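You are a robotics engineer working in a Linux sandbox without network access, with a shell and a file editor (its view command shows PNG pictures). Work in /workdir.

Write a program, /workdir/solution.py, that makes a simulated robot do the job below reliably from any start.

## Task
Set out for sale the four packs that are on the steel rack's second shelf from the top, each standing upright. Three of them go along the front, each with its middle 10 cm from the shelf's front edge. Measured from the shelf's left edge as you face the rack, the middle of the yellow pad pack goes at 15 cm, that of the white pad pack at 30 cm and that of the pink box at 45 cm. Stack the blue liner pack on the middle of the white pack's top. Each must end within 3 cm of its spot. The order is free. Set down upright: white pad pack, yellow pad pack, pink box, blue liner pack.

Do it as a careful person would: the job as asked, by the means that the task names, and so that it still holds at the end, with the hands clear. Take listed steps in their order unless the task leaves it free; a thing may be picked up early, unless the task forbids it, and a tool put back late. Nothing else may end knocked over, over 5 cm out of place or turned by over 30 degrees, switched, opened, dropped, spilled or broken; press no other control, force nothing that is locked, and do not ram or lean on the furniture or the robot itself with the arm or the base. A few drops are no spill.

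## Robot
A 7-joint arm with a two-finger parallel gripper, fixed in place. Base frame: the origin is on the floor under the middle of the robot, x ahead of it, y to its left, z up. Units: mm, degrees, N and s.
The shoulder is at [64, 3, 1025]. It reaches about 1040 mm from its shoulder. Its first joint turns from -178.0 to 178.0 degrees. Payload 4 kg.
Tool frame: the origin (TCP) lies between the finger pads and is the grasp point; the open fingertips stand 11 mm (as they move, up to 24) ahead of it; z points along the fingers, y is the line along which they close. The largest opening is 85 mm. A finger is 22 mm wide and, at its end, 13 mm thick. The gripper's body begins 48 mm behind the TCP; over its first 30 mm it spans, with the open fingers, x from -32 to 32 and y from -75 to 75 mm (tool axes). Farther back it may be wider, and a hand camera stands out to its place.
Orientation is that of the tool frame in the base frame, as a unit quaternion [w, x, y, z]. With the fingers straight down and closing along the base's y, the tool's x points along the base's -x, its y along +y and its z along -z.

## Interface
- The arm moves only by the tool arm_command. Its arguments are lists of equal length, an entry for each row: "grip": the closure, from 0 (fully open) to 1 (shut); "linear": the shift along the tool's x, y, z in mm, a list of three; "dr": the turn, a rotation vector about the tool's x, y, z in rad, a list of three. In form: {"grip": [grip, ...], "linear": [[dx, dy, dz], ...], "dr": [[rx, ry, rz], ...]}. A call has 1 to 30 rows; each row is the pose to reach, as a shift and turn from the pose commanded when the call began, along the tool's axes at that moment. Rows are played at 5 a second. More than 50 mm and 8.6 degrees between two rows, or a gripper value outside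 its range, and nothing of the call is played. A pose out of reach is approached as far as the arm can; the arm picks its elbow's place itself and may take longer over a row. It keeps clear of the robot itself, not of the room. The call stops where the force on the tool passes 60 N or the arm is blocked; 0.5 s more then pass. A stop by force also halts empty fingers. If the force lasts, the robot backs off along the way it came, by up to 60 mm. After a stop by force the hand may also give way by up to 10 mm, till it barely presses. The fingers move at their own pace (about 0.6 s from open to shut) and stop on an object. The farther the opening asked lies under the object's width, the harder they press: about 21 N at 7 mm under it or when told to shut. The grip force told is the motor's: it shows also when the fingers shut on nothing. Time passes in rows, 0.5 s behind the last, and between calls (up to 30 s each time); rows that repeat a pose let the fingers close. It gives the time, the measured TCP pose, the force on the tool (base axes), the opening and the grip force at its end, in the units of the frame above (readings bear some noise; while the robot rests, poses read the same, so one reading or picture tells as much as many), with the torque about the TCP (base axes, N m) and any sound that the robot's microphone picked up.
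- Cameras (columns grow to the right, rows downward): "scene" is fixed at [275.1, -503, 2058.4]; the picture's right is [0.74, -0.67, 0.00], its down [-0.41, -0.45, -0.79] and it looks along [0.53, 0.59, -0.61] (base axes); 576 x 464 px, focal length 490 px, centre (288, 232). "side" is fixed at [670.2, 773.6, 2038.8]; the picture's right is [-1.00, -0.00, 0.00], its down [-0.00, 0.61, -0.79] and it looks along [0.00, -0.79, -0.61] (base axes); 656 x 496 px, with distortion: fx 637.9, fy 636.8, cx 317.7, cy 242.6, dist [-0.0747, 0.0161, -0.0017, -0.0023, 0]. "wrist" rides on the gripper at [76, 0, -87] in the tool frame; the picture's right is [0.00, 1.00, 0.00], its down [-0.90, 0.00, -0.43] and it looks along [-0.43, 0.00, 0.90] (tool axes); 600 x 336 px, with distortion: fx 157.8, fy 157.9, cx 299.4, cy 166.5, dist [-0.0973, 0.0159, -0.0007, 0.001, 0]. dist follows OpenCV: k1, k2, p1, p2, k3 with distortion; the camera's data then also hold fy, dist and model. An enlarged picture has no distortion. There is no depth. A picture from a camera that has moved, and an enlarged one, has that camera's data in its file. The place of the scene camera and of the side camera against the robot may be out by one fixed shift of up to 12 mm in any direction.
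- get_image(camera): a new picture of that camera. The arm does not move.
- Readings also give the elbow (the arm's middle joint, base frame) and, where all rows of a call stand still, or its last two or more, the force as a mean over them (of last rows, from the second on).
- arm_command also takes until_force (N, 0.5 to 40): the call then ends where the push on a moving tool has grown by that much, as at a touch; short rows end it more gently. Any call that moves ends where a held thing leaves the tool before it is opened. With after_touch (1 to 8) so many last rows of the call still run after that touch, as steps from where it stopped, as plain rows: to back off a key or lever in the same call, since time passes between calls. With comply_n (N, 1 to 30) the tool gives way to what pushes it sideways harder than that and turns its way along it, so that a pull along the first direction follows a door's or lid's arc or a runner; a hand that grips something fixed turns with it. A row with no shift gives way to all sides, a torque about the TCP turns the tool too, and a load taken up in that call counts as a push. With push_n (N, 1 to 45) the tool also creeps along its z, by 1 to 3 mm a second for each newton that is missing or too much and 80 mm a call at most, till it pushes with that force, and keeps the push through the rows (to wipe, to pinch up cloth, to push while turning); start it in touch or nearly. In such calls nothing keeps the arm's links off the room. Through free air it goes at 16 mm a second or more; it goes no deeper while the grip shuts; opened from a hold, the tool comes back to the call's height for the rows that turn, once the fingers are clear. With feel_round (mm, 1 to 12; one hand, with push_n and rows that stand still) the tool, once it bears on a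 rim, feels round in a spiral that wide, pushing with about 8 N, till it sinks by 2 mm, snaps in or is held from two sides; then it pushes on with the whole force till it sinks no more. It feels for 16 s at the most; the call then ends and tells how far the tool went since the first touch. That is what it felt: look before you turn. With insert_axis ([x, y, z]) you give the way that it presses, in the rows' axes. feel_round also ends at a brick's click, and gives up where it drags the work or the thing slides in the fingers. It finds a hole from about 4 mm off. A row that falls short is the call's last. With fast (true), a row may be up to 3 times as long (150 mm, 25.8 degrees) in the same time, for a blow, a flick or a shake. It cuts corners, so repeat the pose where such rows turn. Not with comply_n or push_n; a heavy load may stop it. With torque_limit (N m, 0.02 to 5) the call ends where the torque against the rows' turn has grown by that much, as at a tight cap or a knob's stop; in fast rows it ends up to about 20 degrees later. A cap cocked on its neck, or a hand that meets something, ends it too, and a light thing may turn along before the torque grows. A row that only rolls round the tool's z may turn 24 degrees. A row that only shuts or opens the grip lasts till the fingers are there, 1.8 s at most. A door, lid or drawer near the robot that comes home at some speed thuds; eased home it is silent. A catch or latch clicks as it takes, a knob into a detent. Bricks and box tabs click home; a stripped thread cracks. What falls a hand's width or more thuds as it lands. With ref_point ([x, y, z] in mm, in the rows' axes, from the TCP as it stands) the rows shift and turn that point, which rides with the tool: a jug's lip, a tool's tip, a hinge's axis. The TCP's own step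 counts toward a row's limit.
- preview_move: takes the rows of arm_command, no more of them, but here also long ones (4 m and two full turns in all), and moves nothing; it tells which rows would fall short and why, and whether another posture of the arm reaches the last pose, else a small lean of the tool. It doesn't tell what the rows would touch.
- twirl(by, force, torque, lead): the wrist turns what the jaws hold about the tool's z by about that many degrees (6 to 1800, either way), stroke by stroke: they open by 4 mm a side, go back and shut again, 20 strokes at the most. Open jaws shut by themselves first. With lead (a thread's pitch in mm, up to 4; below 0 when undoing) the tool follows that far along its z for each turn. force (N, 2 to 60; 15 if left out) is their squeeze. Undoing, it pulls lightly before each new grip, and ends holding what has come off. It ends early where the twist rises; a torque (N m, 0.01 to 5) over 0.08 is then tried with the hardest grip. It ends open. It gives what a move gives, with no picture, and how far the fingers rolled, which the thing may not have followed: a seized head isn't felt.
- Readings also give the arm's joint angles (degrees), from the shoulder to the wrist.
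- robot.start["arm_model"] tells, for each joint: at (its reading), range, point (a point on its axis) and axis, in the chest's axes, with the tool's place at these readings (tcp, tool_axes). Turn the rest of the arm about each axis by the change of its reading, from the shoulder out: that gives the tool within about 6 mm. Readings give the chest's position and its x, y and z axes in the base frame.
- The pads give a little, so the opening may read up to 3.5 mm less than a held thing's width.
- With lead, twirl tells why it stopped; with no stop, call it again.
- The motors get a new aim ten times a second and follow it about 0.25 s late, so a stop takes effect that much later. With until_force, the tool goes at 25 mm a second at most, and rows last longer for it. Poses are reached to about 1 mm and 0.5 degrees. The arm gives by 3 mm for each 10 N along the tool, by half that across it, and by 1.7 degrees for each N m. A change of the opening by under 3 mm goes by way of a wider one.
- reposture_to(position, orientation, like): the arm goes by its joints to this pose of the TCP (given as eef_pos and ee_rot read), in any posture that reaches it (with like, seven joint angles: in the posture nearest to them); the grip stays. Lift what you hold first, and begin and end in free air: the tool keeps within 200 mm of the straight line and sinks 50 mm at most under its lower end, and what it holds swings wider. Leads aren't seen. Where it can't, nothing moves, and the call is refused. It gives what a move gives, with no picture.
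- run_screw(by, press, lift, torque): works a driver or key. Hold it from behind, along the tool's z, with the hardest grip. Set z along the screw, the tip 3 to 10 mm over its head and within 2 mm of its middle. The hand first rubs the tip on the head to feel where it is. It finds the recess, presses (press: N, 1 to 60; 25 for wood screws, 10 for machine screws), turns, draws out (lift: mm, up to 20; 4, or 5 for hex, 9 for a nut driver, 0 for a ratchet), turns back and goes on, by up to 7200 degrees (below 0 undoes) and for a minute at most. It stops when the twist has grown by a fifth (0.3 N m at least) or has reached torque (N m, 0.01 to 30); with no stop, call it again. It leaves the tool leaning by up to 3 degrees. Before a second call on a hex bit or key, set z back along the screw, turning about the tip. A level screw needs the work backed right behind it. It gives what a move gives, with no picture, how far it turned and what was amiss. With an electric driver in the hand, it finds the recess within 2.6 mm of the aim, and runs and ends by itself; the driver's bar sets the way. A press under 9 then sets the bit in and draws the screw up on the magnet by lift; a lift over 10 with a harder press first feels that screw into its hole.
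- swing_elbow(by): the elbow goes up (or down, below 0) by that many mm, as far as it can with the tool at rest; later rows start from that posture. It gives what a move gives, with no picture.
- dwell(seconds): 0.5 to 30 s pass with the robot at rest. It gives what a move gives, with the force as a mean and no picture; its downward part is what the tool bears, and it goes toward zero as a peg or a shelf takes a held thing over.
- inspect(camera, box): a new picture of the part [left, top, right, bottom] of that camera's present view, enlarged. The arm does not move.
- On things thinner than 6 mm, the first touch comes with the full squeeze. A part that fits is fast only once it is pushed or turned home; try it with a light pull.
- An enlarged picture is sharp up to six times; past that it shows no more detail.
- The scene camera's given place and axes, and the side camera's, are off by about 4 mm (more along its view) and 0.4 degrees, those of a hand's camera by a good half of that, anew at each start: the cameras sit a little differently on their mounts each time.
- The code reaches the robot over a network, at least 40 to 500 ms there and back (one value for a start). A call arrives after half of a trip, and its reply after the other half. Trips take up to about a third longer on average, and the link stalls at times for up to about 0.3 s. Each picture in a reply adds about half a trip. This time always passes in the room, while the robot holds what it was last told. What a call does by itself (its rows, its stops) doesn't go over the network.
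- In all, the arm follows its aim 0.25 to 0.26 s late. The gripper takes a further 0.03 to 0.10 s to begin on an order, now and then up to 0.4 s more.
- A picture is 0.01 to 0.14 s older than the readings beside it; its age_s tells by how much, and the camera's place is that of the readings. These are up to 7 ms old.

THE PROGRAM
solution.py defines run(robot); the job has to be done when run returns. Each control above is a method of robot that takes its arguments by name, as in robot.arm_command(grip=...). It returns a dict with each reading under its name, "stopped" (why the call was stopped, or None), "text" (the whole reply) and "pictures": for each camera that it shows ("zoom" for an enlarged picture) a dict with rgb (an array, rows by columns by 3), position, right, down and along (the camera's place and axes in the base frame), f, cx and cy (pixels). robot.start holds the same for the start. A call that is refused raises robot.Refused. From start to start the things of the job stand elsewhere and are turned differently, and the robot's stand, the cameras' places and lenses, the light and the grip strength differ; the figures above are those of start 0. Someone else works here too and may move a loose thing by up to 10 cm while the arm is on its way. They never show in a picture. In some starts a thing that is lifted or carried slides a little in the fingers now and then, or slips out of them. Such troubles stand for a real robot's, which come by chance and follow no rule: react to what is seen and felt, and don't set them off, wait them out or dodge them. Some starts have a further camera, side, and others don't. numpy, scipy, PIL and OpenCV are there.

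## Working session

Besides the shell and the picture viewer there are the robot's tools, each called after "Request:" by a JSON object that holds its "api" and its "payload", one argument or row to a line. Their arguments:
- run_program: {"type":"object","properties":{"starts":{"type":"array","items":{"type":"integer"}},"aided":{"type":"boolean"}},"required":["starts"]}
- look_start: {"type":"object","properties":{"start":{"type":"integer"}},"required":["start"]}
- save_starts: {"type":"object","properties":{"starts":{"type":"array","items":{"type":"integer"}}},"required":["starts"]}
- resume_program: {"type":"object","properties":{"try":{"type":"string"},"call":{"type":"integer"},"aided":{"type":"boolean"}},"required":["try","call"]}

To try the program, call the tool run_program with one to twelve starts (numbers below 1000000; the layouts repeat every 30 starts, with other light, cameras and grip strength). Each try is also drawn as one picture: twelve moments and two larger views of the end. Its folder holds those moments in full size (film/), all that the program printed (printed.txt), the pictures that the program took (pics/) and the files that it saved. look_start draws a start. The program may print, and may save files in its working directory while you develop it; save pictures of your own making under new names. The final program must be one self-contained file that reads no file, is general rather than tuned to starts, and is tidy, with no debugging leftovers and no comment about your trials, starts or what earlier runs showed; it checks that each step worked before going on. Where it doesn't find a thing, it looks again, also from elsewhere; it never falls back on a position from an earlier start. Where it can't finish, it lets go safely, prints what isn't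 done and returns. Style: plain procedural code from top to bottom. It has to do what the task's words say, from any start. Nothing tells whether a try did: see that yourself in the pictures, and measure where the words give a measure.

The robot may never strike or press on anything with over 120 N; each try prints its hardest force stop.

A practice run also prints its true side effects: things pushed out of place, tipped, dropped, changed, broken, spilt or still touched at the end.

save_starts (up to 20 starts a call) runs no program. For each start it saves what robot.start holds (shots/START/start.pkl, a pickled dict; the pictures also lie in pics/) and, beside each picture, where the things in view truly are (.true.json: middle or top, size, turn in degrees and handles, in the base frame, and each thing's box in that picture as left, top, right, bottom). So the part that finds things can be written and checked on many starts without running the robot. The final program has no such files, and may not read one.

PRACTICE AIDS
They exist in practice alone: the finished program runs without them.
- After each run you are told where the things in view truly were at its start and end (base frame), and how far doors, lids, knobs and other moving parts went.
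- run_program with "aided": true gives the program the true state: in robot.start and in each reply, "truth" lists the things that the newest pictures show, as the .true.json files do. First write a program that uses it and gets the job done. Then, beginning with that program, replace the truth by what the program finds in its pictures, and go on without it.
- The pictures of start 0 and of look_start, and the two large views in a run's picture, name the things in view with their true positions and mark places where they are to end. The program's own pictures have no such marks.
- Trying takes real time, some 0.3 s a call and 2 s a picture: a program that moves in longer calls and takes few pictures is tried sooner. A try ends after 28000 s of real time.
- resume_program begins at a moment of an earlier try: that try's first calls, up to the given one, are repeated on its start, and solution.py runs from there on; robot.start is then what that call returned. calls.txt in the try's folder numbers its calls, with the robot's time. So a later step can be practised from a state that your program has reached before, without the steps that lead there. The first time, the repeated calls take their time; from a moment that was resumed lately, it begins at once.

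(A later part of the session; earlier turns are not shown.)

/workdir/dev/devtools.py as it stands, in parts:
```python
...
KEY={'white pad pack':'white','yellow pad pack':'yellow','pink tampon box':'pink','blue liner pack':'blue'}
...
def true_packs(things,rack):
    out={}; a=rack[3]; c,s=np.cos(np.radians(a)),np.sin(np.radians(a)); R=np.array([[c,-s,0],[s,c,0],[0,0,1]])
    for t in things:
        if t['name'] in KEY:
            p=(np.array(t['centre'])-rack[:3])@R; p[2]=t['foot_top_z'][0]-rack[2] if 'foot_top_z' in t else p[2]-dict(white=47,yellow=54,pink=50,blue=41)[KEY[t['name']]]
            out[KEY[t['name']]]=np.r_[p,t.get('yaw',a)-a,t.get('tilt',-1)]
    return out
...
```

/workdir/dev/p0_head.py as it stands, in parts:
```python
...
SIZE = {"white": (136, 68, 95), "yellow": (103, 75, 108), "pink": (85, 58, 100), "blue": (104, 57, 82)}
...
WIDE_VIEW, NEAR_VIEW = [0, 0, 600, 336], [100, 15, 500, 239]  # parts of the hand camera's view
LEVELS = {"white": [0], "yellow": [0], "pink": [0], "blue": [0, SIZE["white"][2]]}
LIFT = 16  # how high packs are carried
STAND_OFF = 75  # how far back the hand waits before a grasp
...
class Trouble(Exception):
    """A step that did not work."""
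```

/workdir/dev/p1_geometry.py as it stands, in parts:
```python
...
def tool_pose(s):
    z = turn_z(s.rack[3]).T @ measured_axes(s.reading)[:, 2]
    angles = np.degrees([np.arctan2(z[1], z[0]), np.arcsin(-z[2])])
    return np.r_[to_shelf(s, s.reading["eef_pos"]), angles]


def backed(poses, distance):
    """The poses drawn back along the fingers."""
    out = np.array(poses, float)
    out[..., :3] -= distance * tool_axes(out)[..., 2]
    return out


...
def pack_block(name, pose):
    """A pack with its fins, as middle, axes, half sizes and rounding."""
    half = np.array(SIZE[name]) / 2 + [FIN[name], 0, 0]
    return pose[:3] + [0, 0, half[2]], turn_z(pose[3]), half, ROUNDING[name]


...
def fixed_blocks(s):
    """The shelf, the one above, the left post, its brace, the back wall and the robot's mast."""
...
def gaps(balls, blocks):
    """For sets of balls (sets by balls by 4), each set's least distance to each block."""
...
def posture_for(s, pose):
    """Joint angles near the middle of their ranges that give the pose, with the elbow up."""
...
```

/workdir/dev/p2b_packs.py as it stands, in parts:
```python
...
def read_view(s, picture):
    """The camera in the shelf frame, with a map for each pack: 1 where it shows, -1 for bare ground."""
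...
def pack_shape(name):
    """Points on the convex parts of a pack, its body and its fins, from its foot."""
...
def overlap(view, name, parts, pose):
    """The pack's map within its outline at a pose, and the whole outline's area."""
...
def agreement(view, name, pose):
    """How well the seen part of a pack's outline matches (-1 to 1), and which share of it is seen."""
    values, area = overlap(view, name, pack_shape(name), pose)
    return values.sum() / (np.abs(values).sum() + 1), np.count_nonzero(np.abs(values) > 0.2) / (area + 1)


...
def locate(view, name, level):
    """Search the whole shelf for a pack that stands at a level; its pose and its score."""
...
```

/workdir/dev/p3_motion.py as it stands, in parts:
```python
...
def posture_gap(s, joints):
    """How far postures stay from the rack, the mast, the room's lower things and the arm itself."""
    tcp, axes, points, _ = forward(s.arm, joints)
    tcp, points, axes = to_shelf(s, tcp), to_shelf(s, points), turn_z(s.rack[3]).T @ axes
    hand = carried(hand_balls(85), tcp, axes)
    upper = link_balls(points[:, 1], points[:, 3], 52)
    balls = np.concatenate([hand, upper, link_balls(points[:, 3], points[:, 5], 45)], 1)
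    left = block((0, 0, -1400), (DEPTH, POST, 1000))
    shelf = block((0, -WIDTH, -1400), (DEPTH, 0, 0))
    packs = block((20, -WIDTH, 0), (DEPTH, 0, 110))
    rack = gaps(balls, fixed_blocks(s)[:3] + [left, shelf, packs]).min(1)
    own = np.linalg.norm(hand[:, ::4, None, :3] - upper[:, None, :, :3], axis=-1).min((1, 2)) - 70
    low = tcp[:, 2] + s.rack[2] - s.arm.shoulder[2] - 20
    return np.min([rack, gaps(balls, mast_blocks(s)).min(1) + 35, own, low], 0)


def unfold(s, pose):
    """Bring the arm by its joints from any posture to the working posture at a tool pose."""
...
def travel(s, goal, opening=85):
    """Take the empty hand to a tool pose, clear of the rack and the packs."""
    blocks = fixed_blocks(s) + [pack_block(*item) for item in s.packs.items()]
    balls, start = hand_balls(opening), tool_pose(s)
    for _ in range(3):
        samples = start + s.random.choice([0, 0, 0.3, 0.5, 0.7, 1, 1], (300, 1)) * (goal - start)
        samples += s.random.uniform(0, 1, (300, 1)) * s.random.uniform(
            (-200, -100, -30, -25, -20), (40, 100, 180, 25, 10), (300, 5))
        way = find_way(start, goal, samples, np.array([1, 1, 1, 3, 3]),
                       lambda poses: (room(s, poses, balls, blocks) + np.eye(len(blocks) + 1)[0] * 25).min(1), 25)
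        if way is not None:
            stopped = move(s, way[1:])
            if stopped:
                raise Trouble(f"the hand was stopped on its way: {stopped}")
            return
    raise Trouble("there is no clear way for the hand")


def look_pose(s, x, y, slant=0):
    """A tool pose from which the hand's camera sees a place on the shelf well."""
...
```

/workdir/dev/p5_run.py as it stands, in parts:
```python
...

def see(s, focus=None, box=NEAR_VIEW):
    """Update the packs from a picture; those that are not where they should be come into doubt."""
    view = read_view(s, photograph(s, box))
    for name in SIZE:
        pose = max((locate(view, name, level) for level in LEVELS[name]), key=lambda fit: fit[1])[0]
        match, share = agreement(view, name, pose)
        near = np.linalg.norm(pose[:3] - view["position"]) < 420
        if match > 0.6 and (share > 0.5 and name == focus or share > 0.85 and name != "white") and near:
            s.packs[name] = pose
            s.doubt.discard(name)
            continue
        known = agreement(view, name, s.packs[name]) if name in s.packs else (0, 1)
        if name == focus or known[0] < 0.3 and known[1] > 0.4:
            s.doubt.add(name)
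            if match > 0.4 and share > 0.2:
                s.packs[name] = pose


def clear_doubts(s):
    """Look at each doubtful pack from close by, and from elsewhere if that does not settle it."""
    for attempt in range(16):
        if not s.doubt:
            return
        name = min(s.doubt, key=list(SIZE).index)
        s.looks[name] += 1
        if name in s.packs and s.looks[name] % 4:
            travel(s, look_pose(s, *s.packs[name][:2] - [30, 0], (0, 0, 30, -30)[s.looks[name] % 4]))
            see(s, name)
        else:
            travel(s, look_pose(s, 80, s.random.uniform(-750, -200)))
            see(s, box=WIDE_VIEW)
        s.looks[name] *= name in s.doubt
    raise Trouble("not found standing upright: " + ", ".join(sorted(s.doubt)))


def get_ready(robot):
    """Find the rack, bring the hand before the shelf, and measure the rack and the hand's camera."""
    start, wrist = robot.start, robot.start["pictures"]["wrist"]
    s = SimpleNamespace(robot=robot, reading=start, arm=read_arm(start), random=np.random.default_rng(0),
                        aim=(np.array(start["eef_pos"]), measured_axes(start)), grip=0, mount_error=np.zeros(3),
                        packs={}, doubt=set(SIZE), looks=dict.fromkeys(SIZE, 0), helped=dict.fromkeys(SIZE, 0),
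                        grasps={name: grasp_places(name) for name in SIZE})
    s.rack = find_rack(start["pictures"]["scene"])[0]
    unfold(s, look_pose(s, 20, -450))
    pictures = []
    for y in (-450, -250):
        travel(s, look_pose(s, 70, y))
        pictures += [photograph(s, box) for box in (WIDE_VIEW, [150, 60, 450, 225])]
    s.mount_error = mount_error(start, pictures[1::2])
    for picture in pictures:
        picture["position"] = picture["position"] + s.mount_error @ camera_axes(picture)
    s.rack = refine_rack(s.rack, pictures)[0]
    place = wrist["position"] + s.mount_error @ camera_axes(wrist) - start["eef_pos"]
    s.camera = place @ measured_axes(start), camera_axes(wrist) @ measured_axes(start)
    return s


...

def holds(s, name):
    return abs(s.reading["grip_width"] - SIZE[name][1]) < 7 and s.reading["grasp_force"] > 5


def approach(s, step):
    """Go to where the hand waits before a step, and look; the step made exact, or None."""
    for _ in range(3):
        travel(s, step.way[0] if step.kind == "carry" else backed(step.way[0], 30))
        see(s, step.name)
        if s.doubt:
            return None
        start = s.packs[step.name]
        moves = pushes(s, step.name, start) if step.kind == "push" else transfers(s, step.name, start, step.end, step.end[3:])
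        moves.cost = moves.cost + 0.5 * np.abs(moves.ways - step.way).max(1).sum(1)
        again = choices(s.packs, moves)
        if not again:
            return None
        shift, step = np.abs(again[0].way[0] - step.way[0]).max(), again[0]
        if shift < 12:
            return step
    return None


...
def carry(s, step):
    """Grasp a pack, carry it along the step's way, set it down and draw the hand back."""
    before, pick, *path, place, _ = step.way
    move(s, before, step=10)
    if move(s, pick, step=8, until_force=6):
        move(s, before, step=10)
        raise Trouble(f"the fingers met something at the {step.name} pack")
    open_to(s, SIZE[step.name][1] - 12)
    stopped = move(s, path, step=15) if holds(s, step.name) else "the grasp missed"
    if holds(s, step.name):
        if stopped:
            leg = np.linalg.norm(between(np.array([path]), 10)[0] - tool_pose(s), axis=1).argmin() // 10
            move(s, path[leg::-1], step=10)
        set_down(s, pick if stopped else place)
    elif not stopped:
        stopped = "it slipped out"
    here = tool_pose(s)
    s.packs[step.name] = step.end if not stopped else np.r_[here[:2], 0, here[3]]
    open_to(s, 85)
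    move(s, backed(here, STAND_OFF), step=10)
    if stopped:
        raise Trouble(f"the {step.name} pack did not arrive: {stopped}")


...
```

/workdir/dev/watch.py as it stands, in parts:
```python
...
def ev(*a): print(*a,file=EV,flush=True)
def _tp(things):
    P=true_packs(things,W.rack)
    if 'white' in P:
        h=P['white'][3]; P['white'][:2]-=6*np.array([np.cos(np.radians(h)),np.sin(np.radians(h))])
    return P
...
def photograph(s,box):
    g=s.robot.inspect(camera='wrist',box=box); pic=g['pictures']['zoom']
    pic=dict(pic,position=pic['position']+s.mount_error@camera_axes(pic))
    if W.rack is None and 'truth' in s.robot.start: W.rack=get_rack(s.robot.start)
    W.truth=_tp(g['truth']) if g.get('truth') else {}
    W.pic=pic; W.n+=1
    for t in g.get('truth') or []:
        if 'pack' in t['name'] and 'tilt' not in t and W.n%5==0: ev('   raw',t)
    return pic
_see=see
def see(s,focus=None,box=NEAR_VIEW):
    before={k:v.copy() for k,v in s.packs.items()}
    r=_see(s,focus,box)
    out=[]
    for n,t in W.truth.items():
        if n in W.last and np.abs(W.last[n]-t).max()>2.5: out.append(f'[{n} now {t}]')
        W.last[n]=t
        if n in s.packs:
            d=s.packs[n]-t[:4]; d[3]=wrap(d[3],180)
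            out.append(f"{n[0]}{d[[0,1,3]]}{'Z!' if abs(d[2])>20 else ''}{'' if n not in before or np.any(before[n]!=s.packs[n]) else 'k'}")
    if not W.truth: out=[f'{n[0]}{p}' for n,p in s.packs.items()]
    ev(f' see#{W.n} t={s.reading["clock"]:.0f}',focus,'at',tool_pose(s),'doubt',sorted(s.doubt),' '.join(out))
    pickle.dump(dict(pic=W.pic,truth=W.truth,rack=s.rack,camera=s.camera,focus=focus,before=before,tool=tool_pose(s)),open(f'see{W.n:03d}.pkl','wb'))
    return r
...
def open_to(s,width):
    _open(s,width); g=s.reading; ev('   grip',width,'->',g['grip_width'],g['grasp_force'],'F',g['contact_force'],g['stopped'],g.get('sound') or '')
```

View /workdir/runs/009_start10/film.png

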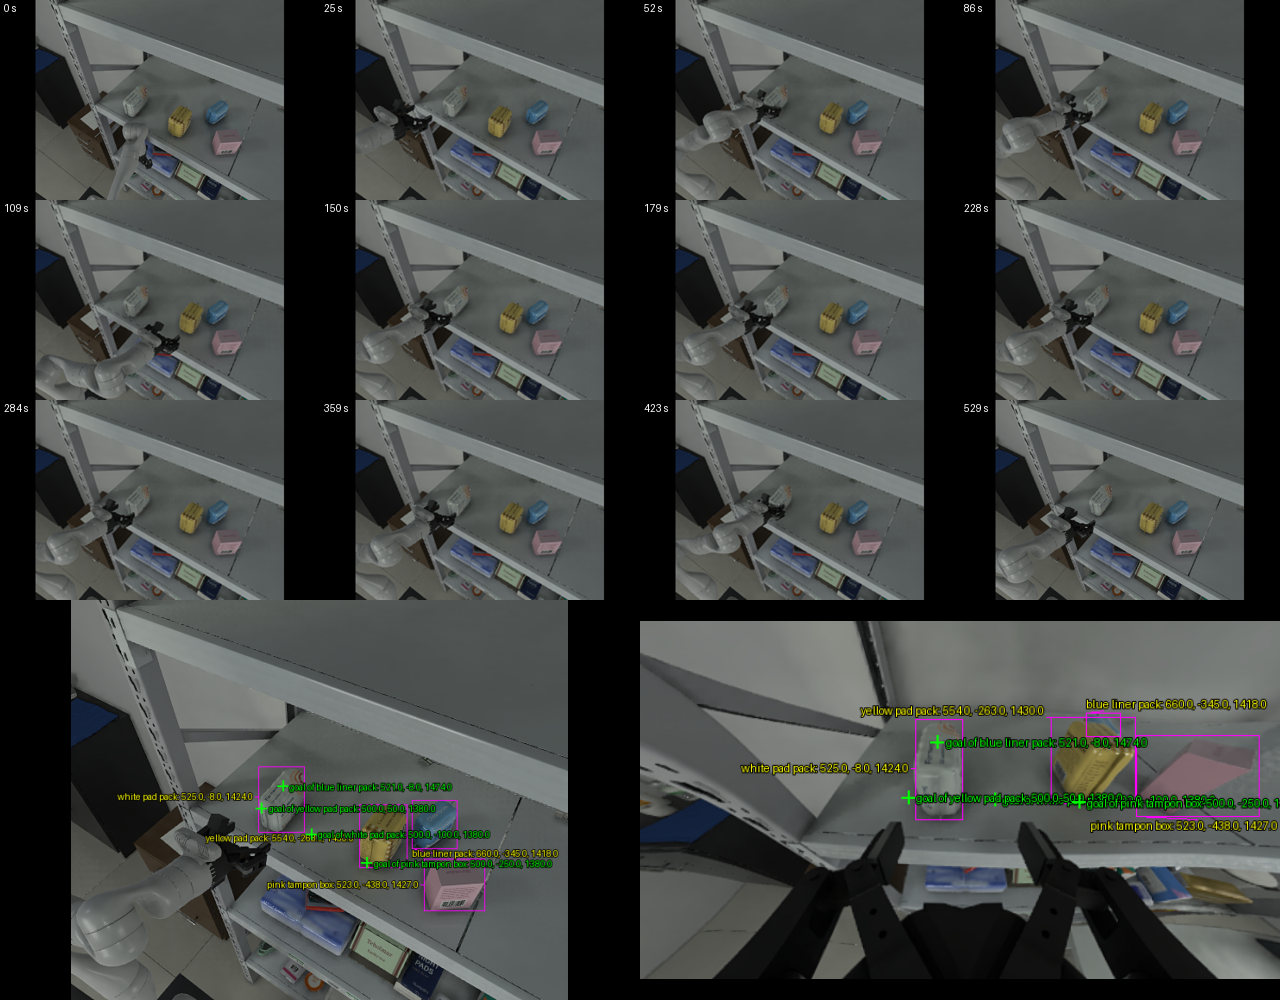

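```bash
cd /workdir; python3 - <<'E'
p='/workdir/dev/p5_run.py'
t=open(p).read()
a=t.index("def see("); b=t.index("def get_ready")
t=t[:a]+'''def see(s, focus=None, box=NEAR_VIEW):
    """Measure one pack from a new picture; others that are not as they were come into doubt."""
    view = read_view(s, photograph(s, box))
    for name in SIZE:
        pose, score = max((locate(view, name, level) for level in LEVELS[name]), key=lambda fit: fit[1])
        match, share = agreement(view, name, pose)
        if name == focus and match > 0.7 and share > 0.6 and np.linalg.norm(pose[:3] - view["position"]) < 450:
            s.packs[name] = pose
            s.doubt.discard(name)
            continue
        plausible = match > 0.5 and share > 0.25
        if name != focus and name not in s.doubt:
            known = overlap(view, name, pack_shape(name), s.packs[name])[0].sum()
            gone = known < 0 and agreement(view, name, s.packs[name])[1] > 0.4
            moved = plausible and known < 0.85 * score and np.linalg.norm((pose - s.packs[name])[:3]) > 15
            if not (gone or moved) or s.alarms[name] >= 2:
                continue
            s.alarms[name] += 1
        s.doubt.add(name)
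        if plausible:
            s.packs[name] = pose


def clear_doubts(s):
    """Look at each doubtful pack from close by, and from elsewhere if that does not settle it."""
    looks = dict.fromkeys(SIZE, 0)
    while s.doubt:
        name = min(s.doubt, key=lambda name: (looks[name], list(SIZE).index(name)))
        looks[name] += 1
        if looks[name] > 8:
            raise Trouble("not found standing upright: " + ", ".join(sorted(s.doubt)))
        if name in s.packs and looks[name] % 3:
            hover(s, look_pose(s, *s.packs[name][:2] - [30, 0], 0 if looks[name] == 1 else 25 * (-1) ** looks[name]))
            see(s, name)
        else:
            hover(s, look_pose(s, 60, s.random.uniform(-750, -200)))
            see(s, box=WIDE_VIEW)


'''+t[b:]
t=t.replace("looks=dict.fromkeys(SIZE, 0), helped","alarms=dict.fromkeys(SIZE, 0), helped")
t=t.replace('''    return abs(s.reading["grip_width"] - SIZE[name][1]) < 7 and s.reading["grasp_force"] > 5''','''    return s.reading["grasp_force"] > 2''').replace("def holds(s, name)","def holds(s)").replace("holds(s, step.name)","holds(s)")
t=t.replace("open_to(s, SIZE[step.name][1] - 12)","open_to(s, SIZE[step.name][1] - SQUEEZE[step.name])")
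t=t.replace('''    for _ in range(3):
        travel(s, step.way[0] if step.kind == "carry" else backed(step.way[0], 30))
        see(s, step.name)
''','''    for attempt in range(4):
        if attempt == 0:
            hover(s, look_pose(s, *step.way[1, :2], step.way[0, 3]))
        else:
            travel(s, step.way[0] if step.kind == "carry" else backed(step.way[0], 30))
        see(s, step.name)
''').replace("if shift < 12:","if attempt and shift < 12:")
t=t.replace('''        see(s, step.name)
    travel(s, look_pose(s, 20, -300))''','''        s.alarms = dict.fromkeys(SIZE, 0)
        see(s, step.name)
    hover(s, look_pose(s, 20, -300))''')
open(p,'w').write(t)
p='/workdir/dev/p0_head.py'
t=open(p).read()
t=t.replace('''LIFT = 16''','''SQUEEZE = {"white": 24, "yellow": 24, "pink": 8, "blue": 22}  # how far under a pack's width the fingers aim
LIFT = 16''')
open(p,'w').write(t)
p='/workdir/dev/p3_motion.py'
t=open(p).read()
t+='''

def hover(s, pose):
    """Go to a pose above the packs, and there undo the elbow's drift."""
    travel(s, pose)
    goal = posture_for(s, pose)
    if np.abs(s.reading["joint angles"] - goal).max() > 20:
        unfold(s, pose)
'''
t=t.replace('''    rack = gaps(balls, fixed_blocks(s)[:3] + [left, shelf, packs]).min(1)
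''','''    rack = gaps(balls, fixed_blocks(s)[:3] + [left, shelf]).min(1)
    rack = np.minimum(rack, gaps(balls, [pack_block(*item) for item in s.packs.items()] or [packs]).min(1) + 15)
''')
open(p,'w').write(t)
p='/workdir/dev/watch.py'
t=open(p).read()
t=t.replace("""    for t in g.get('truth') or []:
        if 'pack' in t['name'] and 'tilt' not in t and W.n%5==0: ev('   raw',t)
""","")
t=t.replace("P['white'][:2]-=6*","P['white'][:2]-=(6 if P['white'][4]>=0 else 4)*")
t+='''_rep=reposture
def reposture(s,j):
    q0=np.array(s.reading['joint angles']); r=_rep(s,j)
    if s.packs or not r: ev('   reposture',q0,'->',j,r,tool_pose(s),'t',s.reading['clock'])
    return r
'''
open(p,'w').write(t)
p='/workdir/dev/devtools.py'
t=open(p).read()
t=t.replace("""            out[KEY[t['name']]]=np.r_[p,t.get('yaw',a)-a,t.get('tilt',-1)]""","""            yaw=t.get('yaw')
            if yaw is None:
                C=np.array(t['corners']); d=max([C[0]+C[1]-C[2]-C[3],C[0]+C[3]-C[2]-C[1]],key=lambda d:np.hypot(*d[:2])); yaw=np.degrees(np.arctan2(d[1],d[0]))
                p[2]=t['top_z']-rack[2]-dict(white=94,yellow=107,pink=100,blue=81)[KEY[t['name']]]
            out[KEY[t['name']]]=np.r_[p,(yaw-a+90)%180-90,t.get('tilt',-1)]""")
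open(p,'w').write(t)
E
```

```text
(no output)
```

Request:
{"api": "run_program", "payload": {
  "starts": [10,3],
  "aided": true
}}

```text
start 10: the program ran to its end; ended at 237 s after 103 calls; force stops 0; side effects: none; picture: runs/010_start10/film.png
truly, at the start (base frame, mm): white pad pack middle [507.0, 9.0, 1424.0], turned 0.0 degrees; third shelf's left panel top [658.0, -155.0, 1377.0], turned -90.0 degrees; yellow pad pack middle [509.0, -230.0, 1431.0], turned 0.0 degrees; pink tampon box middle [523.0, -438.0, 1427.0], turned 127.0 degrees; blue liner pack middle [660.0, -345.0, 1418.0], turned -18.0 degrees; black night pad pack middle [645.0, -71.0, 933.0], turned -74.0 degrees; upper tea carton flap middle [521.0, -333.0, 929.0], turned to 41.9 degrees (shut 0.0, open 140.0); black night pad pack middle [664.0, -162.0, 938.0], turned -81.0 degrees; bagged cloth pack middle [662.0, -58.0, 912.0], turned -61.0 degrees; black night pad pack middle [695.0, -205.0, 941.0], turned -95.0 degrees; blue tissue multipack middle [654.0, -62.0, 861.0], turned -88.0 degrees; lower tea carton flap middle [521.0, -333.0, 821.0], turned to 86.0 degrees (shut 0.0, open 86.0)
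truly, at the end (base frame, mm): white pad pack middle [502.0, -98.0, 1424.0]; third shelf's left panel top [658.0, -155.0, 1377.0], turned -90.0 degrees; yellow pad pack middle [498.0, 53.0, 1430.0]; pink tampon box middle [505.0, -248.0, 1427.0]; blue liner pack middle [508.0, -95.0, 1510.0]
truly, parts that move: upper tea carton flap turns from 0 (shut) to 140 (open) degrees: 41.9 at the start, 41.9 to 41.9 on the way, 41.9 at the end; lower tea carton flap turns from 0 (shut) to 86 (open) degrees: 86 at the start, 86 to 86 on the way, 86 at the end
carry w [ 290. -300.    0.]; carry y [ 100. -150.    0.]; carry w [ 100. -300.    0.]; carry b [ 101. -298.    2.]; carry p [ 100. -450.    0.];

start 3: the program ran to its end; ended at 539 s after 227 calls; force stops 0; side effects: none; picture: runs/010_start3/film.png
truly, at the start (base frame, mm): white pad pack middle [772.0, 171.0, 1424.0], turned 0.0 degrees; third shelf's left panel top [858.0, -55.0, 1377.0], turned -90.0 degrees; yellow pad pack middle [725.0, -140.0, 1431.0], turned 0.0 degrees; pink tampon box middle [714.0, -281.0, 1427.0], turned 13.0 degrees; blue liner pack middle [875.0, -220.0, 1418.0], turned -20.0 degrees
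truly, at the end (base frame, mm): white pad pack middle [704.0, -1.0, 1424.0]; third shelf's left panel top [858.0, -55.0, 1377.0], turned -90.0 degrees; yellow pad pack middle [699.0, 147.0, 1430.0]; pink tampon box middle [701.0, -151.0, 1427.0]; blue liner pack middle [705.0, -1.0, 1510.0]
carry w [ 290. -300.    0.]; there is no clear way for the hand
carry p [  90. -620.    0.]; carry y [ 100. -150.    0.]; carry w [ 100. -300.    0.]; carry b [ 102. -301.   -2.]; carry b [ 290. -460.    0.]; carry b [  93. -302.    1.]; carry b [ 290. -460.    0.]; push w [ 150. -304.   -3.]; carry w [ 100. -300.    0.]; carry b [ 105. -298.    4.]; carry p [ 100. -450.    0.];
```

```bash
cd /workdir; cut -c1-240 runs/010_start10/events.txt | head -70
```

```text
 see#5 t=20 None at [ -95. -247.  177.   -0.   22.] doubt ['blue', 'pink', 'white', 'yellow'] w[-5.  1. -1.] y[-1. -0. -5.] p[-3.  4.  2.] b[-8.  3. -4.]
 see#6 t=25 white at [-102. -191.  175.   -0.   22.] doubt ['blue', 'pink', 'yellow'] w[0. 1. 1.] y[-1. -0. -5.] p[-3.  1. -1.] b[-3.  0. -2.]
 see#7 t=29 yellow at [ -90. -430.  172.    0.   22.] doubt ['blue', 'pink'] w[0. 1. 1.]k y[-1. -0. -1.] p[-2.  1. -0.] b[-2.  0.  2.]
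 see#8 t=33 pink at [ -39. -527.  174.  -40.   22.] doubt ['blue'] w[0. 1. 1.]k y[-1. -0. -1.]k p[-2.  0. -0.] b[-2. -0.  1.]
   reposture [ 74. -28.  91.  35.  -7.  76.  33.] -> [ 79. -35.  65.  34.  24.  77.  22.] True [  58. -546.  175.    0.   15.] t 39.8
 see#9 t=40 blue at [  58. -546.  175.    0.   15.] doubt ['white'] w[107. 121.  58.] y[-1. -0. -1.]k p[-2.  0. -0.]k b[-2.  1.  2.]
   reposture [ 68. -23.  37.  52.   8.  77.   9.] -> [ 37. -17.  31.  53. -17.  81.  22.] True [  11. -144.  170.   30.   24.] t 47.2
   reposture [ 37. -16.  32.  52. -18.  81.  22.] -> [  5. -11.  26.  53. -43.  85.  35.] True [  31. -155.  175.   30.   22.] t 49.4
 see#10 t=49 white at [  31. -155.  175.   30.   22.] doubt ['white'] w[ 3. -0.  0.] y[-1. -0. -1.]k p[-2.  0. -0.]k b[-2.  1.  2.]k
   reposture [-30.  -6.  18.  50.   2.  68.   0.] -> [ 6. -9. 40. 51. 18. 69. -7.] True [ -49. -569.  175.  -50.   22.] t 57.2
 see#11 t=57 None at [ -49. -569.  175.  -50.   22.] doubt ['white'] w[ 3. -0.  0.]k y[-1. -0. -1.]k p[-2.  0. -0.]k b[-2.  1.  2.]k
   reposture [ 50. -29.  43.  46. -10.  94.  25.] -> [ 36. -23.  54.  47. -32.  97.  35.] True [ -74. -277.  174.   30.   22.] t 65.0
 see#12 t=65 white at [ -74. -277.  174.   30.   22.] doubt [] w[-1. -1.  5.] y[-1. -0. -1.]k p[-2.  0. -0.]k b[-2.  1.  2.]k
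 see#13 t=75 white at [-104. -224.  174.   10.   22.] doubt [] w[-1. -0.  3.] y[-1. -0. -1.]k p[-2.  0. -0.]k b[-2.  1.  2.]k
 see#14 t=78 white at [  -2. -195.   96.    3.   30.] doubt [] w[3. 0. 0.] y[-1. -0. -1.]k p[-2.  0. -0.]k b[-2.  1.  2.]k
CARRY white [ 104. -191.    0.    0.] -> [ 290. -300.    0.    0.] cost 79 pick [  66. -191.   57.    0.   30.]
   move {'until_force': 6} at [  66. -189.   57.    0.   30.] w 85.1 0.1 F [0.4, 0.5, -1.2] q [  4. -18.   0.  77.   3.  61.  -3.] elb [-4. 25.  0.] None 
   grip 44 -> 45.8 6.3 F [-0.6, 0.2, 1.0] None 
   move {} at [ 252. -299.   75.   -0.   30.] w 45.3 5.1 F [0.1, 0.1, -0.4] q [ -3.  10.  20.  49. -24.  65.  19.] elb [10. 56.  3.] None 
   move {'until_force': 5} at [ 253. -301.   62.   -0.   30.] w 45.3 5.5 F [-0.2, 0.4, -0.4] q [ -2.   9.  20.  53. -24.  62.  20.] elb [10. 61.  5.] None 
   move {'until_force': 3} at [ 252. -300.   56.   -0.   30.] w 45.3 5.6 F [-1.4, 0.4, 2.2] q [ -2.   8.  20.  55. -23.  60.  21.] elb [12. 59.  6.] stopped in row 12: the force on the tool changed by as much as was asked; the commanded pos
   grip 85 -> 85.1 0.1 F [-0.1, 0.2, -0.1] None 
 see#15 t=100 white at [ 188. -300.   92.   -0.   30.] doubt [] [white now [ 288. -300.   -1.    1.   -1.]] w[ 1. -1.  1.] y[-1. -0. -1.]k p[-2.  0. -0.]k b[-2.  1.  2.]k
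   reposture [ 23. -20.  65.  44. -27.  92.  34.] -> [ 32. -26.  51.  45.  -6.  89.  25.] True [ -88. -430.  175.    0.   22.] t 106.8
 see#16 t=107 yellow at [ -88. -430.  175.    0.   22.] doubt [] w[ 1. -1.  1.]k y[-2.  0. -0.] p[-2.  0. -0.]k b[-2.  1.  2.]k
 see#17 t=110 yellow at [  16. -430.  103.   -1.   30.] doubt [] w[ 1. -1.  1.]k y[-3. -1. -1.] p[-2.  0. -0.]k b[-2.  1.  2.]k
CARRY yellow [ 106. -431.    0.   -1.] -> [ 100. -150.    0.    0.] cost 79 pick [  80. -430.   65.   -1.   30.]
   move {'until_force': 6} at [  81. -430.   65.   -1.   30.] w 85.1 0.1 F [0.6, 0.1, -0.1] q [ 48. -18.  68.  63.  -7.  69.  27.] elb [-0.  5.  2.] None 
   grip 51 -> 53.2 7.6 F [-0.5, -0.5, 1.6] None 
   move {} at [  74. -150.   80.   -0.   30.] w 53.0 5.5 F [0.1, 0.1, -1.2] q [ 20. -14.   1.  69.  18.  68. -17.] elb [  7. -20.   2.] None 
   move {'until_force': 5} at [  73. -150.   69.   -0.   30.] w 53.0 5.4 F [0.2, -0.5, 1.2] q [ 20. -15.   1.  72.  18.  65. -18.] elb [  9. -19.   1.] None 
   move {'until_force': 3} at [  72. -150.   64.   -0.   30.] w 53.0 5.2 F [-1.9, -0.2, 2.0] q [ 22. -16.   2.  74.  20.  64. -19.] elb [  8. -20.  -2.] stopped in row 11: the force on the tool changed by as much as was asked; the commanded
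   grip 85 -> 85.2 0.0 F [0.2, -0.8, 0.4] None 
 see#18 t=132 yellow at [   8. -150.  101.   -0.   30.] doubt [] w[ 1. -1.  1.]k [yellow now [  98. -147.   -1.    2.   -1.]] y[-2.  0. -1.] p[-2.  0. -0.]k b[-2.  1.  2.]k
   reposture [ 36. -13.  42.  51.  -2.  72.  10.] -> [  2.  -9.  26.  52. -21.  72.  20.] True [  81. -302.  175.   -0.   22.] t 138.3
 see#19 t=138 white at [  81. -302.  175.   -0.   22.] doubt [] w[-1. -0. -0.] y[-2.  0. -1.]k p[-2.  0. -0.]k b[-2.  1.  2.]k
 see#20 t=142 white at [ 181. -302.   83.    1.   22.] doubt [] w[ 1. -0.  0.] y[-2.  0. -1.]k p[-2.  0. -0.]k b[-2.  1.  2.]k
CARRY white [ 289. -300.    0.    1.] -> [ 100. -300.    0.    0.] cost 73 pick [ 251. -301.   57.    1.   22.]
   move {'until_force': 6} at [ 251. -301.   57.    1.   22.] w 85.2 0.0 F [-0.1, -0.2, 0.0] q [  5.   3.  27.  68. -31.  47.  30.] elb [13. 72.  6.] None 
   grip 44 -> 45.6 5.0 F [-0.1, 0.3, -0.9] None 
   move {} at [  61. -300.   73.    0.   22.] w 45.2 4.5 F [-0.5, -0.7, -0.5] q [  2. -21.  20.  82. -16.  53.  23.] elb [ 7. 50.  4.] None 
   move {'until_force': 5} at [  62. -300.   62.    0.   22.] w 45.2 4.5 F [0.6, -0.7, -0.7] q [  2. -22.  20.  85. -16.  52.  23.] elb [ 8. 48.  7.] None 
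   move {'until_force': 3} at [  60. -299.   54.    0.   22.] w 45.6 4.8 F [0.0, 0.3, 1.5] q [  2. -22.  19.  87. -16.  50.  24.] elb [10. 52.  7.] stopped in row 11: the force on the tool changed by as much as was asked; the commanded pose
   grip 85 -> 85.3 0.1 F [0.0, 0.5, -0.1] None 
 see#21 t=162 white at [  -9. -298.   81.    0.   21.] doubt [] [white now [  98. -298.   -1.    1.   -1.]] w[ 3. -0.  1.] y[-2.  0. -1.]k p[-2.  0. -0.]k b[-2.  1.  2.]k
 see#22 t=167 blue at [  95. -456.  175.  -30.   22.] doubt [] w[ 3. -0.  1.]k y[-2.  0. -1.]k p[-2.  0. -0.]k b[-3. -0. -1.]
 see#23 t=170 blue at [ 181. -506.   77.  -29.   22.] doubt [] w[ 3. -0.  1.]k y[-2.  0. -1.]k p[-2.  0. -0.]k b[-3. -0.  0.]
CARRY blue [ 257. -545.    0.  -18.] -> [ 101. -298.   95.    2.] cost 92 pick [ 239. -540.   49.  -28.   22.]
   move {'until_force': 6} at [ 241. -541.   49.  -28.   22.] w 85.3 0.1 F [-0.7, -0.1, 0.1] q [-16.  13.  24.  58. -19.  43.  14.] elb [41. 88. 10.] None 
   grip 35 -> 36.8 8.3 F [-0.3, 0.3, 1.1] None 
   move {} at [  84. -300.  161.    2.   22.] w 36.8 7.4 F [0.5, 0.2, 0.0] q [-21.  -8.  12.  56. -34.  73.  28.] elb [22. 82.  9.] None 
   move {'until_force': 5} at [  84. -300.  148.    2.   22.] w 36.8 7.6 F [0.4, -0.4, -0.8] q [-21. -10.  12.  60. -33.  70.  29.] elb [23. 84.  9.] None 
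   move {'until_force': 3} at [  84. -300.  140.    2.   22.] w 36.8 7.4 F [-0.3, 0.8, 2.2] q [-21. -10.  12.  62. -33.  69.  30.] elb [24. 87.  9.] stopped in row 11: the force on the tool changed by as much as was asked; the commanded pos
   grip 85 -> 85.4 0.0 F [0.1, -0.2, -0.5] None 
 see#24 t=194 blue at [  15. -302.  168.    2.   22.] doubt [] w[ 3. -0.  1.]k y[-2.  0. -1.]k p[-2.  0. -0.]k [blue now [ 108. -295.   92.    8.   -1.]] b[-4. -1.  2.]
   reposture [-41.  -4. -14.  41.  23.  70. -15.] -> [ -4.  -5.  15.  42.  32.  72. -18.] True [   3. -495.  235.  -50.   15.] t 201.2
 see#25 t=201 pink at [   3. -495.  235.  -50.   15.] doubt [] w[ 3. -0.  1.]k y[-2.  0. -1.]k p[-1.  1. -1.] b[-4. -1.  2.]k
 see#26 t=204 pink at [  70. -569.   88.  -53.   22.] doubt [] w[ 3. -0.  1.]k y[-2.  0. -1.]k p[-2.  1.  0.] b[-4. -1.  2.]k
CARRY pink [ 121. -637.    0.  -53.] -> [ 100. -450.    0.    0.] cost 72 pick [ 111. -625.   60.  -53.   22.]
   move {'until_force': 6} at [ 111. -624.   59.  -53.   22.] w 85.4 0.0 F [0.2, -0.4, -0.9] q [-19.   6.  20.  64.  18.  44. -20.] elb [41. 90. 10.] None 
   grip 50 -> 52.0 6.9 F [-0.3, 0.2, 1.2] None 
   move {} at [  83. -449.   76.    0.   22.] w 52.0 6.1 F [-0.4, 0.8, -2.3] q [-28.  -2.  32.  69. -56.  74.  56.] elb [ 90. 105.  25.] None 
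   move {'until_force': 5} at [  85. -449.   64.    0.   22.] w 52.0 6.3 F [-0.3, 0.5, -1.1] q [-27.  -2.  32.  72. -56.  72.  58.] elb [ 89. 107.  28.] None 
   move {'until_force': 3} at [  85. -449.   60.    0.   22.] w 52.0 5.7 F [-0.8, -0.5, 1.5] q [-27.  -3.  32.  73. -56.  71.  59.] elb [ 92. 108.  31.] stopped in row 8: the force on the tool changed by as much as was asked; the commanded 
   grip 85 -> 84.7 0.1 F [0.3, 0.6, 0.2] None 
 see#27 t=226 pink at [  15. -447.   87.    0.   22.] doubt [] w[ 3. -0.  1.]k y[-2.  0. -1.]k [pink now [ 105. -448.   -1.    1.   -1.]] p[-2. -0. -0.] b[-4. -1.  2.]k
   reposture [-42. -14.  42.  41. -67. 113.  34.] -> [-42.   3.  44.  45. -65. 113.  35.] True [ -49. -426.  107.    5.   35.] t 231.6
   reposture [-41.   2.  45.  45. -66. 113.  35.] -> [-13. -12.  33.  43. -33. 105.  23.] True [ -73. -317.  142.    2.   36.] t 234.1
   reposture [-13. -12.  33.  42. -33. 105.  22.] -> [ 15. -26.  21.  40.  -0.  97.  10.] True [-150. -300.  210.   -0.   22.] t 236.5
```

```bash
cd /workdir; grep -v "^   move\|reposture\|grip" runs/010_start3/events.txt | cut -c1-200 | sed -n '5,62p'
```

```text
 see#9 t=38 blue at [  76. -488.  175.  -10.   15.] doubt ['white'] w[51. 20. 52.] y[-0.  2. -2.]k p[-1.  2.  1.]k b[-2.  3.  2.]
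 see#10 t=43 white at [   1. -178.  176.   20.   22.] doubt [] w[1. 2. 2.] y[-0.  2. -2.]k p[-1.  2.  1.]k b[-2.  3.  2.]k
 see#11 t=52 white at [ -40. -127.  175.   -0.   22.] doubt [] w[-2.  2. -0.] y[-0.  2. -2.]k p[-1.  2.  1.]k b[-2.  3.  2.]k
 see#12 t=56 white at [  56. -126.   77.   -1.   15.] doubt [] w[2. 2. 0.] y[-0.  2. -2.]k p[-1.  2.  1.]k b[-2.  3.  2.]k
CARRY white [ 168. -127.    0.    0.] -> [ 290. -300.    0.    0.] cost 76 pick [ 131. -127.   57.    0.   15.]
 see#13 t=76 white at [ 182. -298.   72.   -0.   15.] doubt [] [white now [ 289. -300.   -1.   -1.   -1.]] w[1. 3. 4.] y[-0.  2. -2.]k p[-1.  2.  1.]k b[-2.  3.  2.]k
 see#14 t=76 pink at [ 182. -298.   72.   -0.   15.] doubt ['pink'] w[1. 3. 4.]k y[-0.  2. -2.]k p[-1.  2.  1.]k b[-2.  3.  2.]k
 see#15 t=127 pink at [ -87. -549.  177.  -10.   22.] doubt [] w[1. 3. 4.]k y[-0.  2. -2.]k p[-2.  3.  1.] b[-2.  3.  2.]k
 see#16 t=133 pink at [ -68. -552.  175.  -10.   22.] doubt [] w[1. 3. 4.]k y[-0.  2. -2.]k p[-1.  2.  1.] b[-2.  3.  2.]k
 see#17 t=136 pink at [  30. -600.   79.   14.   15.] doubt [] w[1. 3. 4.]k y[-0.  2. -2.]k p[-1.  3. -0.] b[-2.  3.  2.]k
CARRY pink [ 113. -578.    0.   13.] -> [  90. -620.    0.    0.] cost 71 pick [ 103. -581.   60.   13.   15.]
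 see#18 t=154 pink at [   8. -620.   80.   -0.   15.] doubt [] w[1. 3. 4.]k y[-0.  2. -2.]k [pink now [  93. -624.   -1.   -0.   -1.]] p[-1.  2. -0.] b[-2.  3.  2.]k
 see#19 t=158 yellow at [ -67. -438.  176.   -0.   22.] doubt [] w[1. 3. 4.]k y[ 0.  2. -1.] p[-1.  2. -0.]k b[-2.  3.  2.]k
 see#20 t=161 yellow at [  33. -434.   94.   -1.   22.] doubt [] w[1. 3. 4.]k y[ 0.  3. -1.] p[-1.  2. -0.]k b[-2.  3.  2.]k
CARRY yellow [ 125. -437.    0.   -1.] -> [ 100. -150.    0.    0.] cost 74 pick [ 101. -437.   65.   -1.   22.]
 see#21 t=182 yellow at [   6. -151.   93.   -0.   22.] doubt [] w[1. 3. 4.]k [yellow now [  99. -153.   -1.    3.   -1.]] y[ 1.  3. -1.] p[-1.  2. -0.]k b[-2.  3.  2.]k
 see#22 t=186 white at [  85. -297.  175.   -0.   15.] doubt [] w[-2.  2.  2.] y[ 1.  3. -1.]k p[-1.  2. -0.]k b[-2.  3.  2.]k
 see#23 t=189 white at [ 178. -300.   76.    1.   16.] doubt [] w[6. 3. 2.] y[ 1.  3. -1.]k p[-1.  2. -0.]k b[-2.  3.  2.]k
CARRY white [ 295. -297.    0.    1.] -> [ 100. -300.    0.    0.] cost 77 pick [ 258. -298.   57.    1.   15.]
 see#24 t=209 white at [  -7. -299.   73.   -0.   16.] doubt [] [white now [  96. -304.    0.   -2.   -1.]] w[ 6.  2. -0.] y[ 1.  3. -1.]k p[-1.  2. -0.]k b[-2.  3.  2.]k
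 see#25 t=213 blue at [  74. -444.  173.  -20.   15.] doubt [] w[ 6.  2. -0.]k y[ 1.  3. -1.]k p[-1.  2. -0.]k b[-3.  3.  0.]
 see#26 t=216 blue at [ 190. -487.   71.  -20.    8.] doubt [] w[ 6.  2. -0.]k y[ 1.  3. -1.]k p[-1.  2. -0.]k b[-1.  3.  0.]
CARRY blue [ 274. -517.    0.  -20.] -> [ 102. -301.   95.   -2.] cost 83 pick [ 261. -513.   61.  -20.    8.]
 see#27 t=240 blue at [  14. -295.  160.   -2.    8.] doubt [] w[ 6.  2. -0.]k y[ 1.  3. -1.]k p[-1.  2. -0.]k [blue now [ 107. -304.   89.   -1.   -1.]] b[-6.  3. -0.]
 see#28 t=253 pink at [ -92. -593.  235.  -10.    8.] doubt [] w[ 6.  2. -0.]k y[ 1.  3. -1.]k p[-2.  2.  0.] b[-6.  3. -0.]k
 see#29 t=256 pink at [   6. -620.   87.   -1.   22.] doubt ['white'] w[  6. -13.  14.] y[ 1.  3. -1.]k p[-1.  3. -0.] b[-6.  3. -0.]k
 see#30 t=265 white at [ -98. -316.  235.   -0.   15.] doubt ['white'] w[-3.  1.  3.] y[ 1.  3. -1.]k p[-1.  3. -0.]k b[-6.  3. -0.]k
 see#31 t=267 white at [-104. -333.  236.   10.   15.] doubt [] w[-56.  27. -56.] y[ 1.  3. -1.]k p[-1.  3. -0.]k b[-6.  3. -0.]k
 see#32 t=274 blue at [ -78. -330.  237.   10.   15.] doubt [] w[-56.  27. -56.]k y[ 1.  3. -1.]k p[-1.  3. -0.]k b[-11.   1.   3.]
 see#33 t=277 blue at [  11. -307.  168.    3.    8.] doubt [] w[-56.  27. -56.]k y[ 1.  3. -1.]k p[-1.  3. -0.]k b[-5.  2.  0.]
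CARRY blue [ 102. -302.   95.   -1.] -> [ 290. -460.    0.    0.] cost 113 pick [  88. -302.  156.    9.    8.]
 see#34 t=301 blue at [ 203. -459.   71.    0.    8.] doubt [] w[-56.  27. -56.]k y[ 1.  3. -1.]k p[-1.  3. -0.]k [blue now [ 297. -462.   -1.  -15.   -1.]] b[-4.  1.  5.]
 see#35 t=310 yellow at [-131. -205.  176.   20.   22.] doubt ['white'] w[-1.  2. -2.] y[ 0.  2. -1.] p[-1.  3. -0.]k b[-4.  1.  5.]k
 see#36 t=313 white at [-101. -303.  175.   -0.   22.] doubt [] w[-3.  2.  3.] y[ 0.  2. -1.]k p[-1.  3. -0.]k b[-4.  1.  5.]k
 see#37 t=317 blue at [  86. -421.  172.  -10.   16.] doubt [] w[-3.  2.  3.]k y[ 0.  2. -1.]k p[-1.  3. -0.]k b[-4.  2.  1.]
 see#38 t=320 blue at [ 211. -438.   69.  -14.    8.] doubt [] w[-4.  2.  3.]k y[ 0.  2. -1.]k p[-1.  3. -0.]k b[-2.  2. -1.]
CARRY blue [ 295. -460.    0.  -16.] -> [  93. -302.   95.    1.] cost 107 pick [ 281. -456.   61.   -6.    8.]
 see#39 t=345 blue at [   7. -304.  159.    1.    8.] doubt [] w[-4.  2.  3.]k y[ 0.  2. -1.]k p[-1.  3. -0.]k [blue now [ 100. -305.   92.   -2.   -1.]] b[-3.  2. -0.]
 see#40 t=356 pink at [ -91. -592.  235.  -10.    8.] doubt [] w[-4.  2.  3.]k y[ 0.  2. -1.]k p[-2.  2. -0.] b[-3.  2. -0.]k
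 see#41 t=359 pink at [   6. -618.   86.   -0.   22.] doubt ['white'] w[  4. -12.  16.] y[ 0.  2. -1.]k p[-1.  3. -0.] b[-3.  2. -0.]k
 see#42 t=367 white at [ -99. -316.  235.   -0.   15.] doubt ['white'] w[-3.  3.  2.] y[ 0.  2. -1.]k p[-1.  3. -0.]k b[-3.  2. -0.]k
 see#43 t=373 white at [ -95. -359.  235.   20.   15.] doubt [] w[-30.   5. -10.] y[ 0.  2. -1.]k p[-1.  3. -0.]k b[-3.  2. -0.]k
 see#44 t=380 blue at [ -87. -302.  235.   -0.   15.] doubt ['white'] w[-2.  4.  3.] y[ 0.  2. -1.]k p[-1.  3. -0.]k b[-4.  2. -0.]
 see#45 t=383 white at [-105. -301.  236.   -0.   15.] doubt ['white'] w[-3.  3.  3.] y[ 0.  2. -1.]k p[-1.  3. -0.]k b[-4.  2. -0.]k
 see#46 t=388 white at [ -96. -359.  234.   20.   15.] doubt [] w[-31.  28.  79.] y[ 0.  2. -1.]k p[-1.  3. -0.]k b[-4.  2. -0.]k
 see#47 t=393 blue at [ -85. -332.  236.   10.   15.] doubt [] w[-31.  28.  79.]k y[ 0.  2. -1.]k p[-1.  3. -0.]k b[-8. -0.  4.]
 see#48 t=396 blue at [   6. -309.  167.    2.    8.] doubt [] w[-31.  28.  79.]k y[ 0.  2. -1.]k p[-1.  3. -0.]k b[-3.  2.  1.]
CARRY blue [  97. -303.   95.   -1.] -> [ 290. -460.    0.    0.] cost 109 pick [  83. -303.  156.    9.    8.]
 see#49 t=420 blue at [ 202. -460.   71.   -0.    8.] doubt [] w[-31.  28.  79.]k y[ 0.  2. -1.]k p[-1.  3. -0.]k [blue now [ 294. -463.   -1.   -7.   -1.]] b[-1.  3.  0.]
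 see#50 t=430 white at [-152. -256.  172.   10.   22.] doubt [] w[-3.  1. -2.] y[ 0.  2. -1.]k p[-1.  3. -0.]k b[-1.  3.  0.]k
 see#51 t=432 white at [ -54. -291.   51.   -3.   30.] doubt [] w[ 3.  2. -1.] y[ 0.  2. -1.]k p[-1.  3. -0.]k b[-1.  3.  0.]k
PUSH white [ 100. -302.    0.   -3.] -> [ 150. -304.    0.   -3.] cost 206 from [   8. -298.   41.   -3.   30.] to [  58. -300.   41.   -3.   30.]
 see#52 t=446 white at [ -52. -302.  171.   -0.   22.] doubt [] [white now [ 150. -309.    0.   -4.   -1.]] w[1. 3. 0.] y[ 0.  2. -1.]k p[-1.  3. -0.]k b[-1.  3.  0.]k
 see#53 t=447 white at [ -58. -303.  172.   -0.   22.] doubt [] w[-0.  4. -1.] y[ 0.  2. -1.]k p[-1.  3. -0.]k b[-1.  3.  0.]k
 see#54 t=450 white at [  41. -296.   82.   -5.   22.] doubt [] w[ 4.  2. -1.] y[ 0.  2. -1.]k p[-1.  3. -0.]k b[-1.  3.  0.]k
CARRY white [ 154. -307.    0.   -5.] -> [ 100. -300.    0.    0.] cost 70 pick [ 117. -304.   57.   -5.   22.]
 see#55 t=468 white at [  -6. -301.   80.   -0.   22.] doubt [] [white now [ 100. -301.    0.    2.   -1.]] w[5. 3. 1.] y[ 0.  2. -1.]k p[-1.  3. -0.]k b[-1.  3.  0.]k
 see#56 t=471 blue at [  83. -424.  174.  -10.   15.] doubt [] w[5. 3. 1.]k y[ 0.  2. -1.]k p[-1.  3. -0.]k b[-4.  2.  1.]
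```

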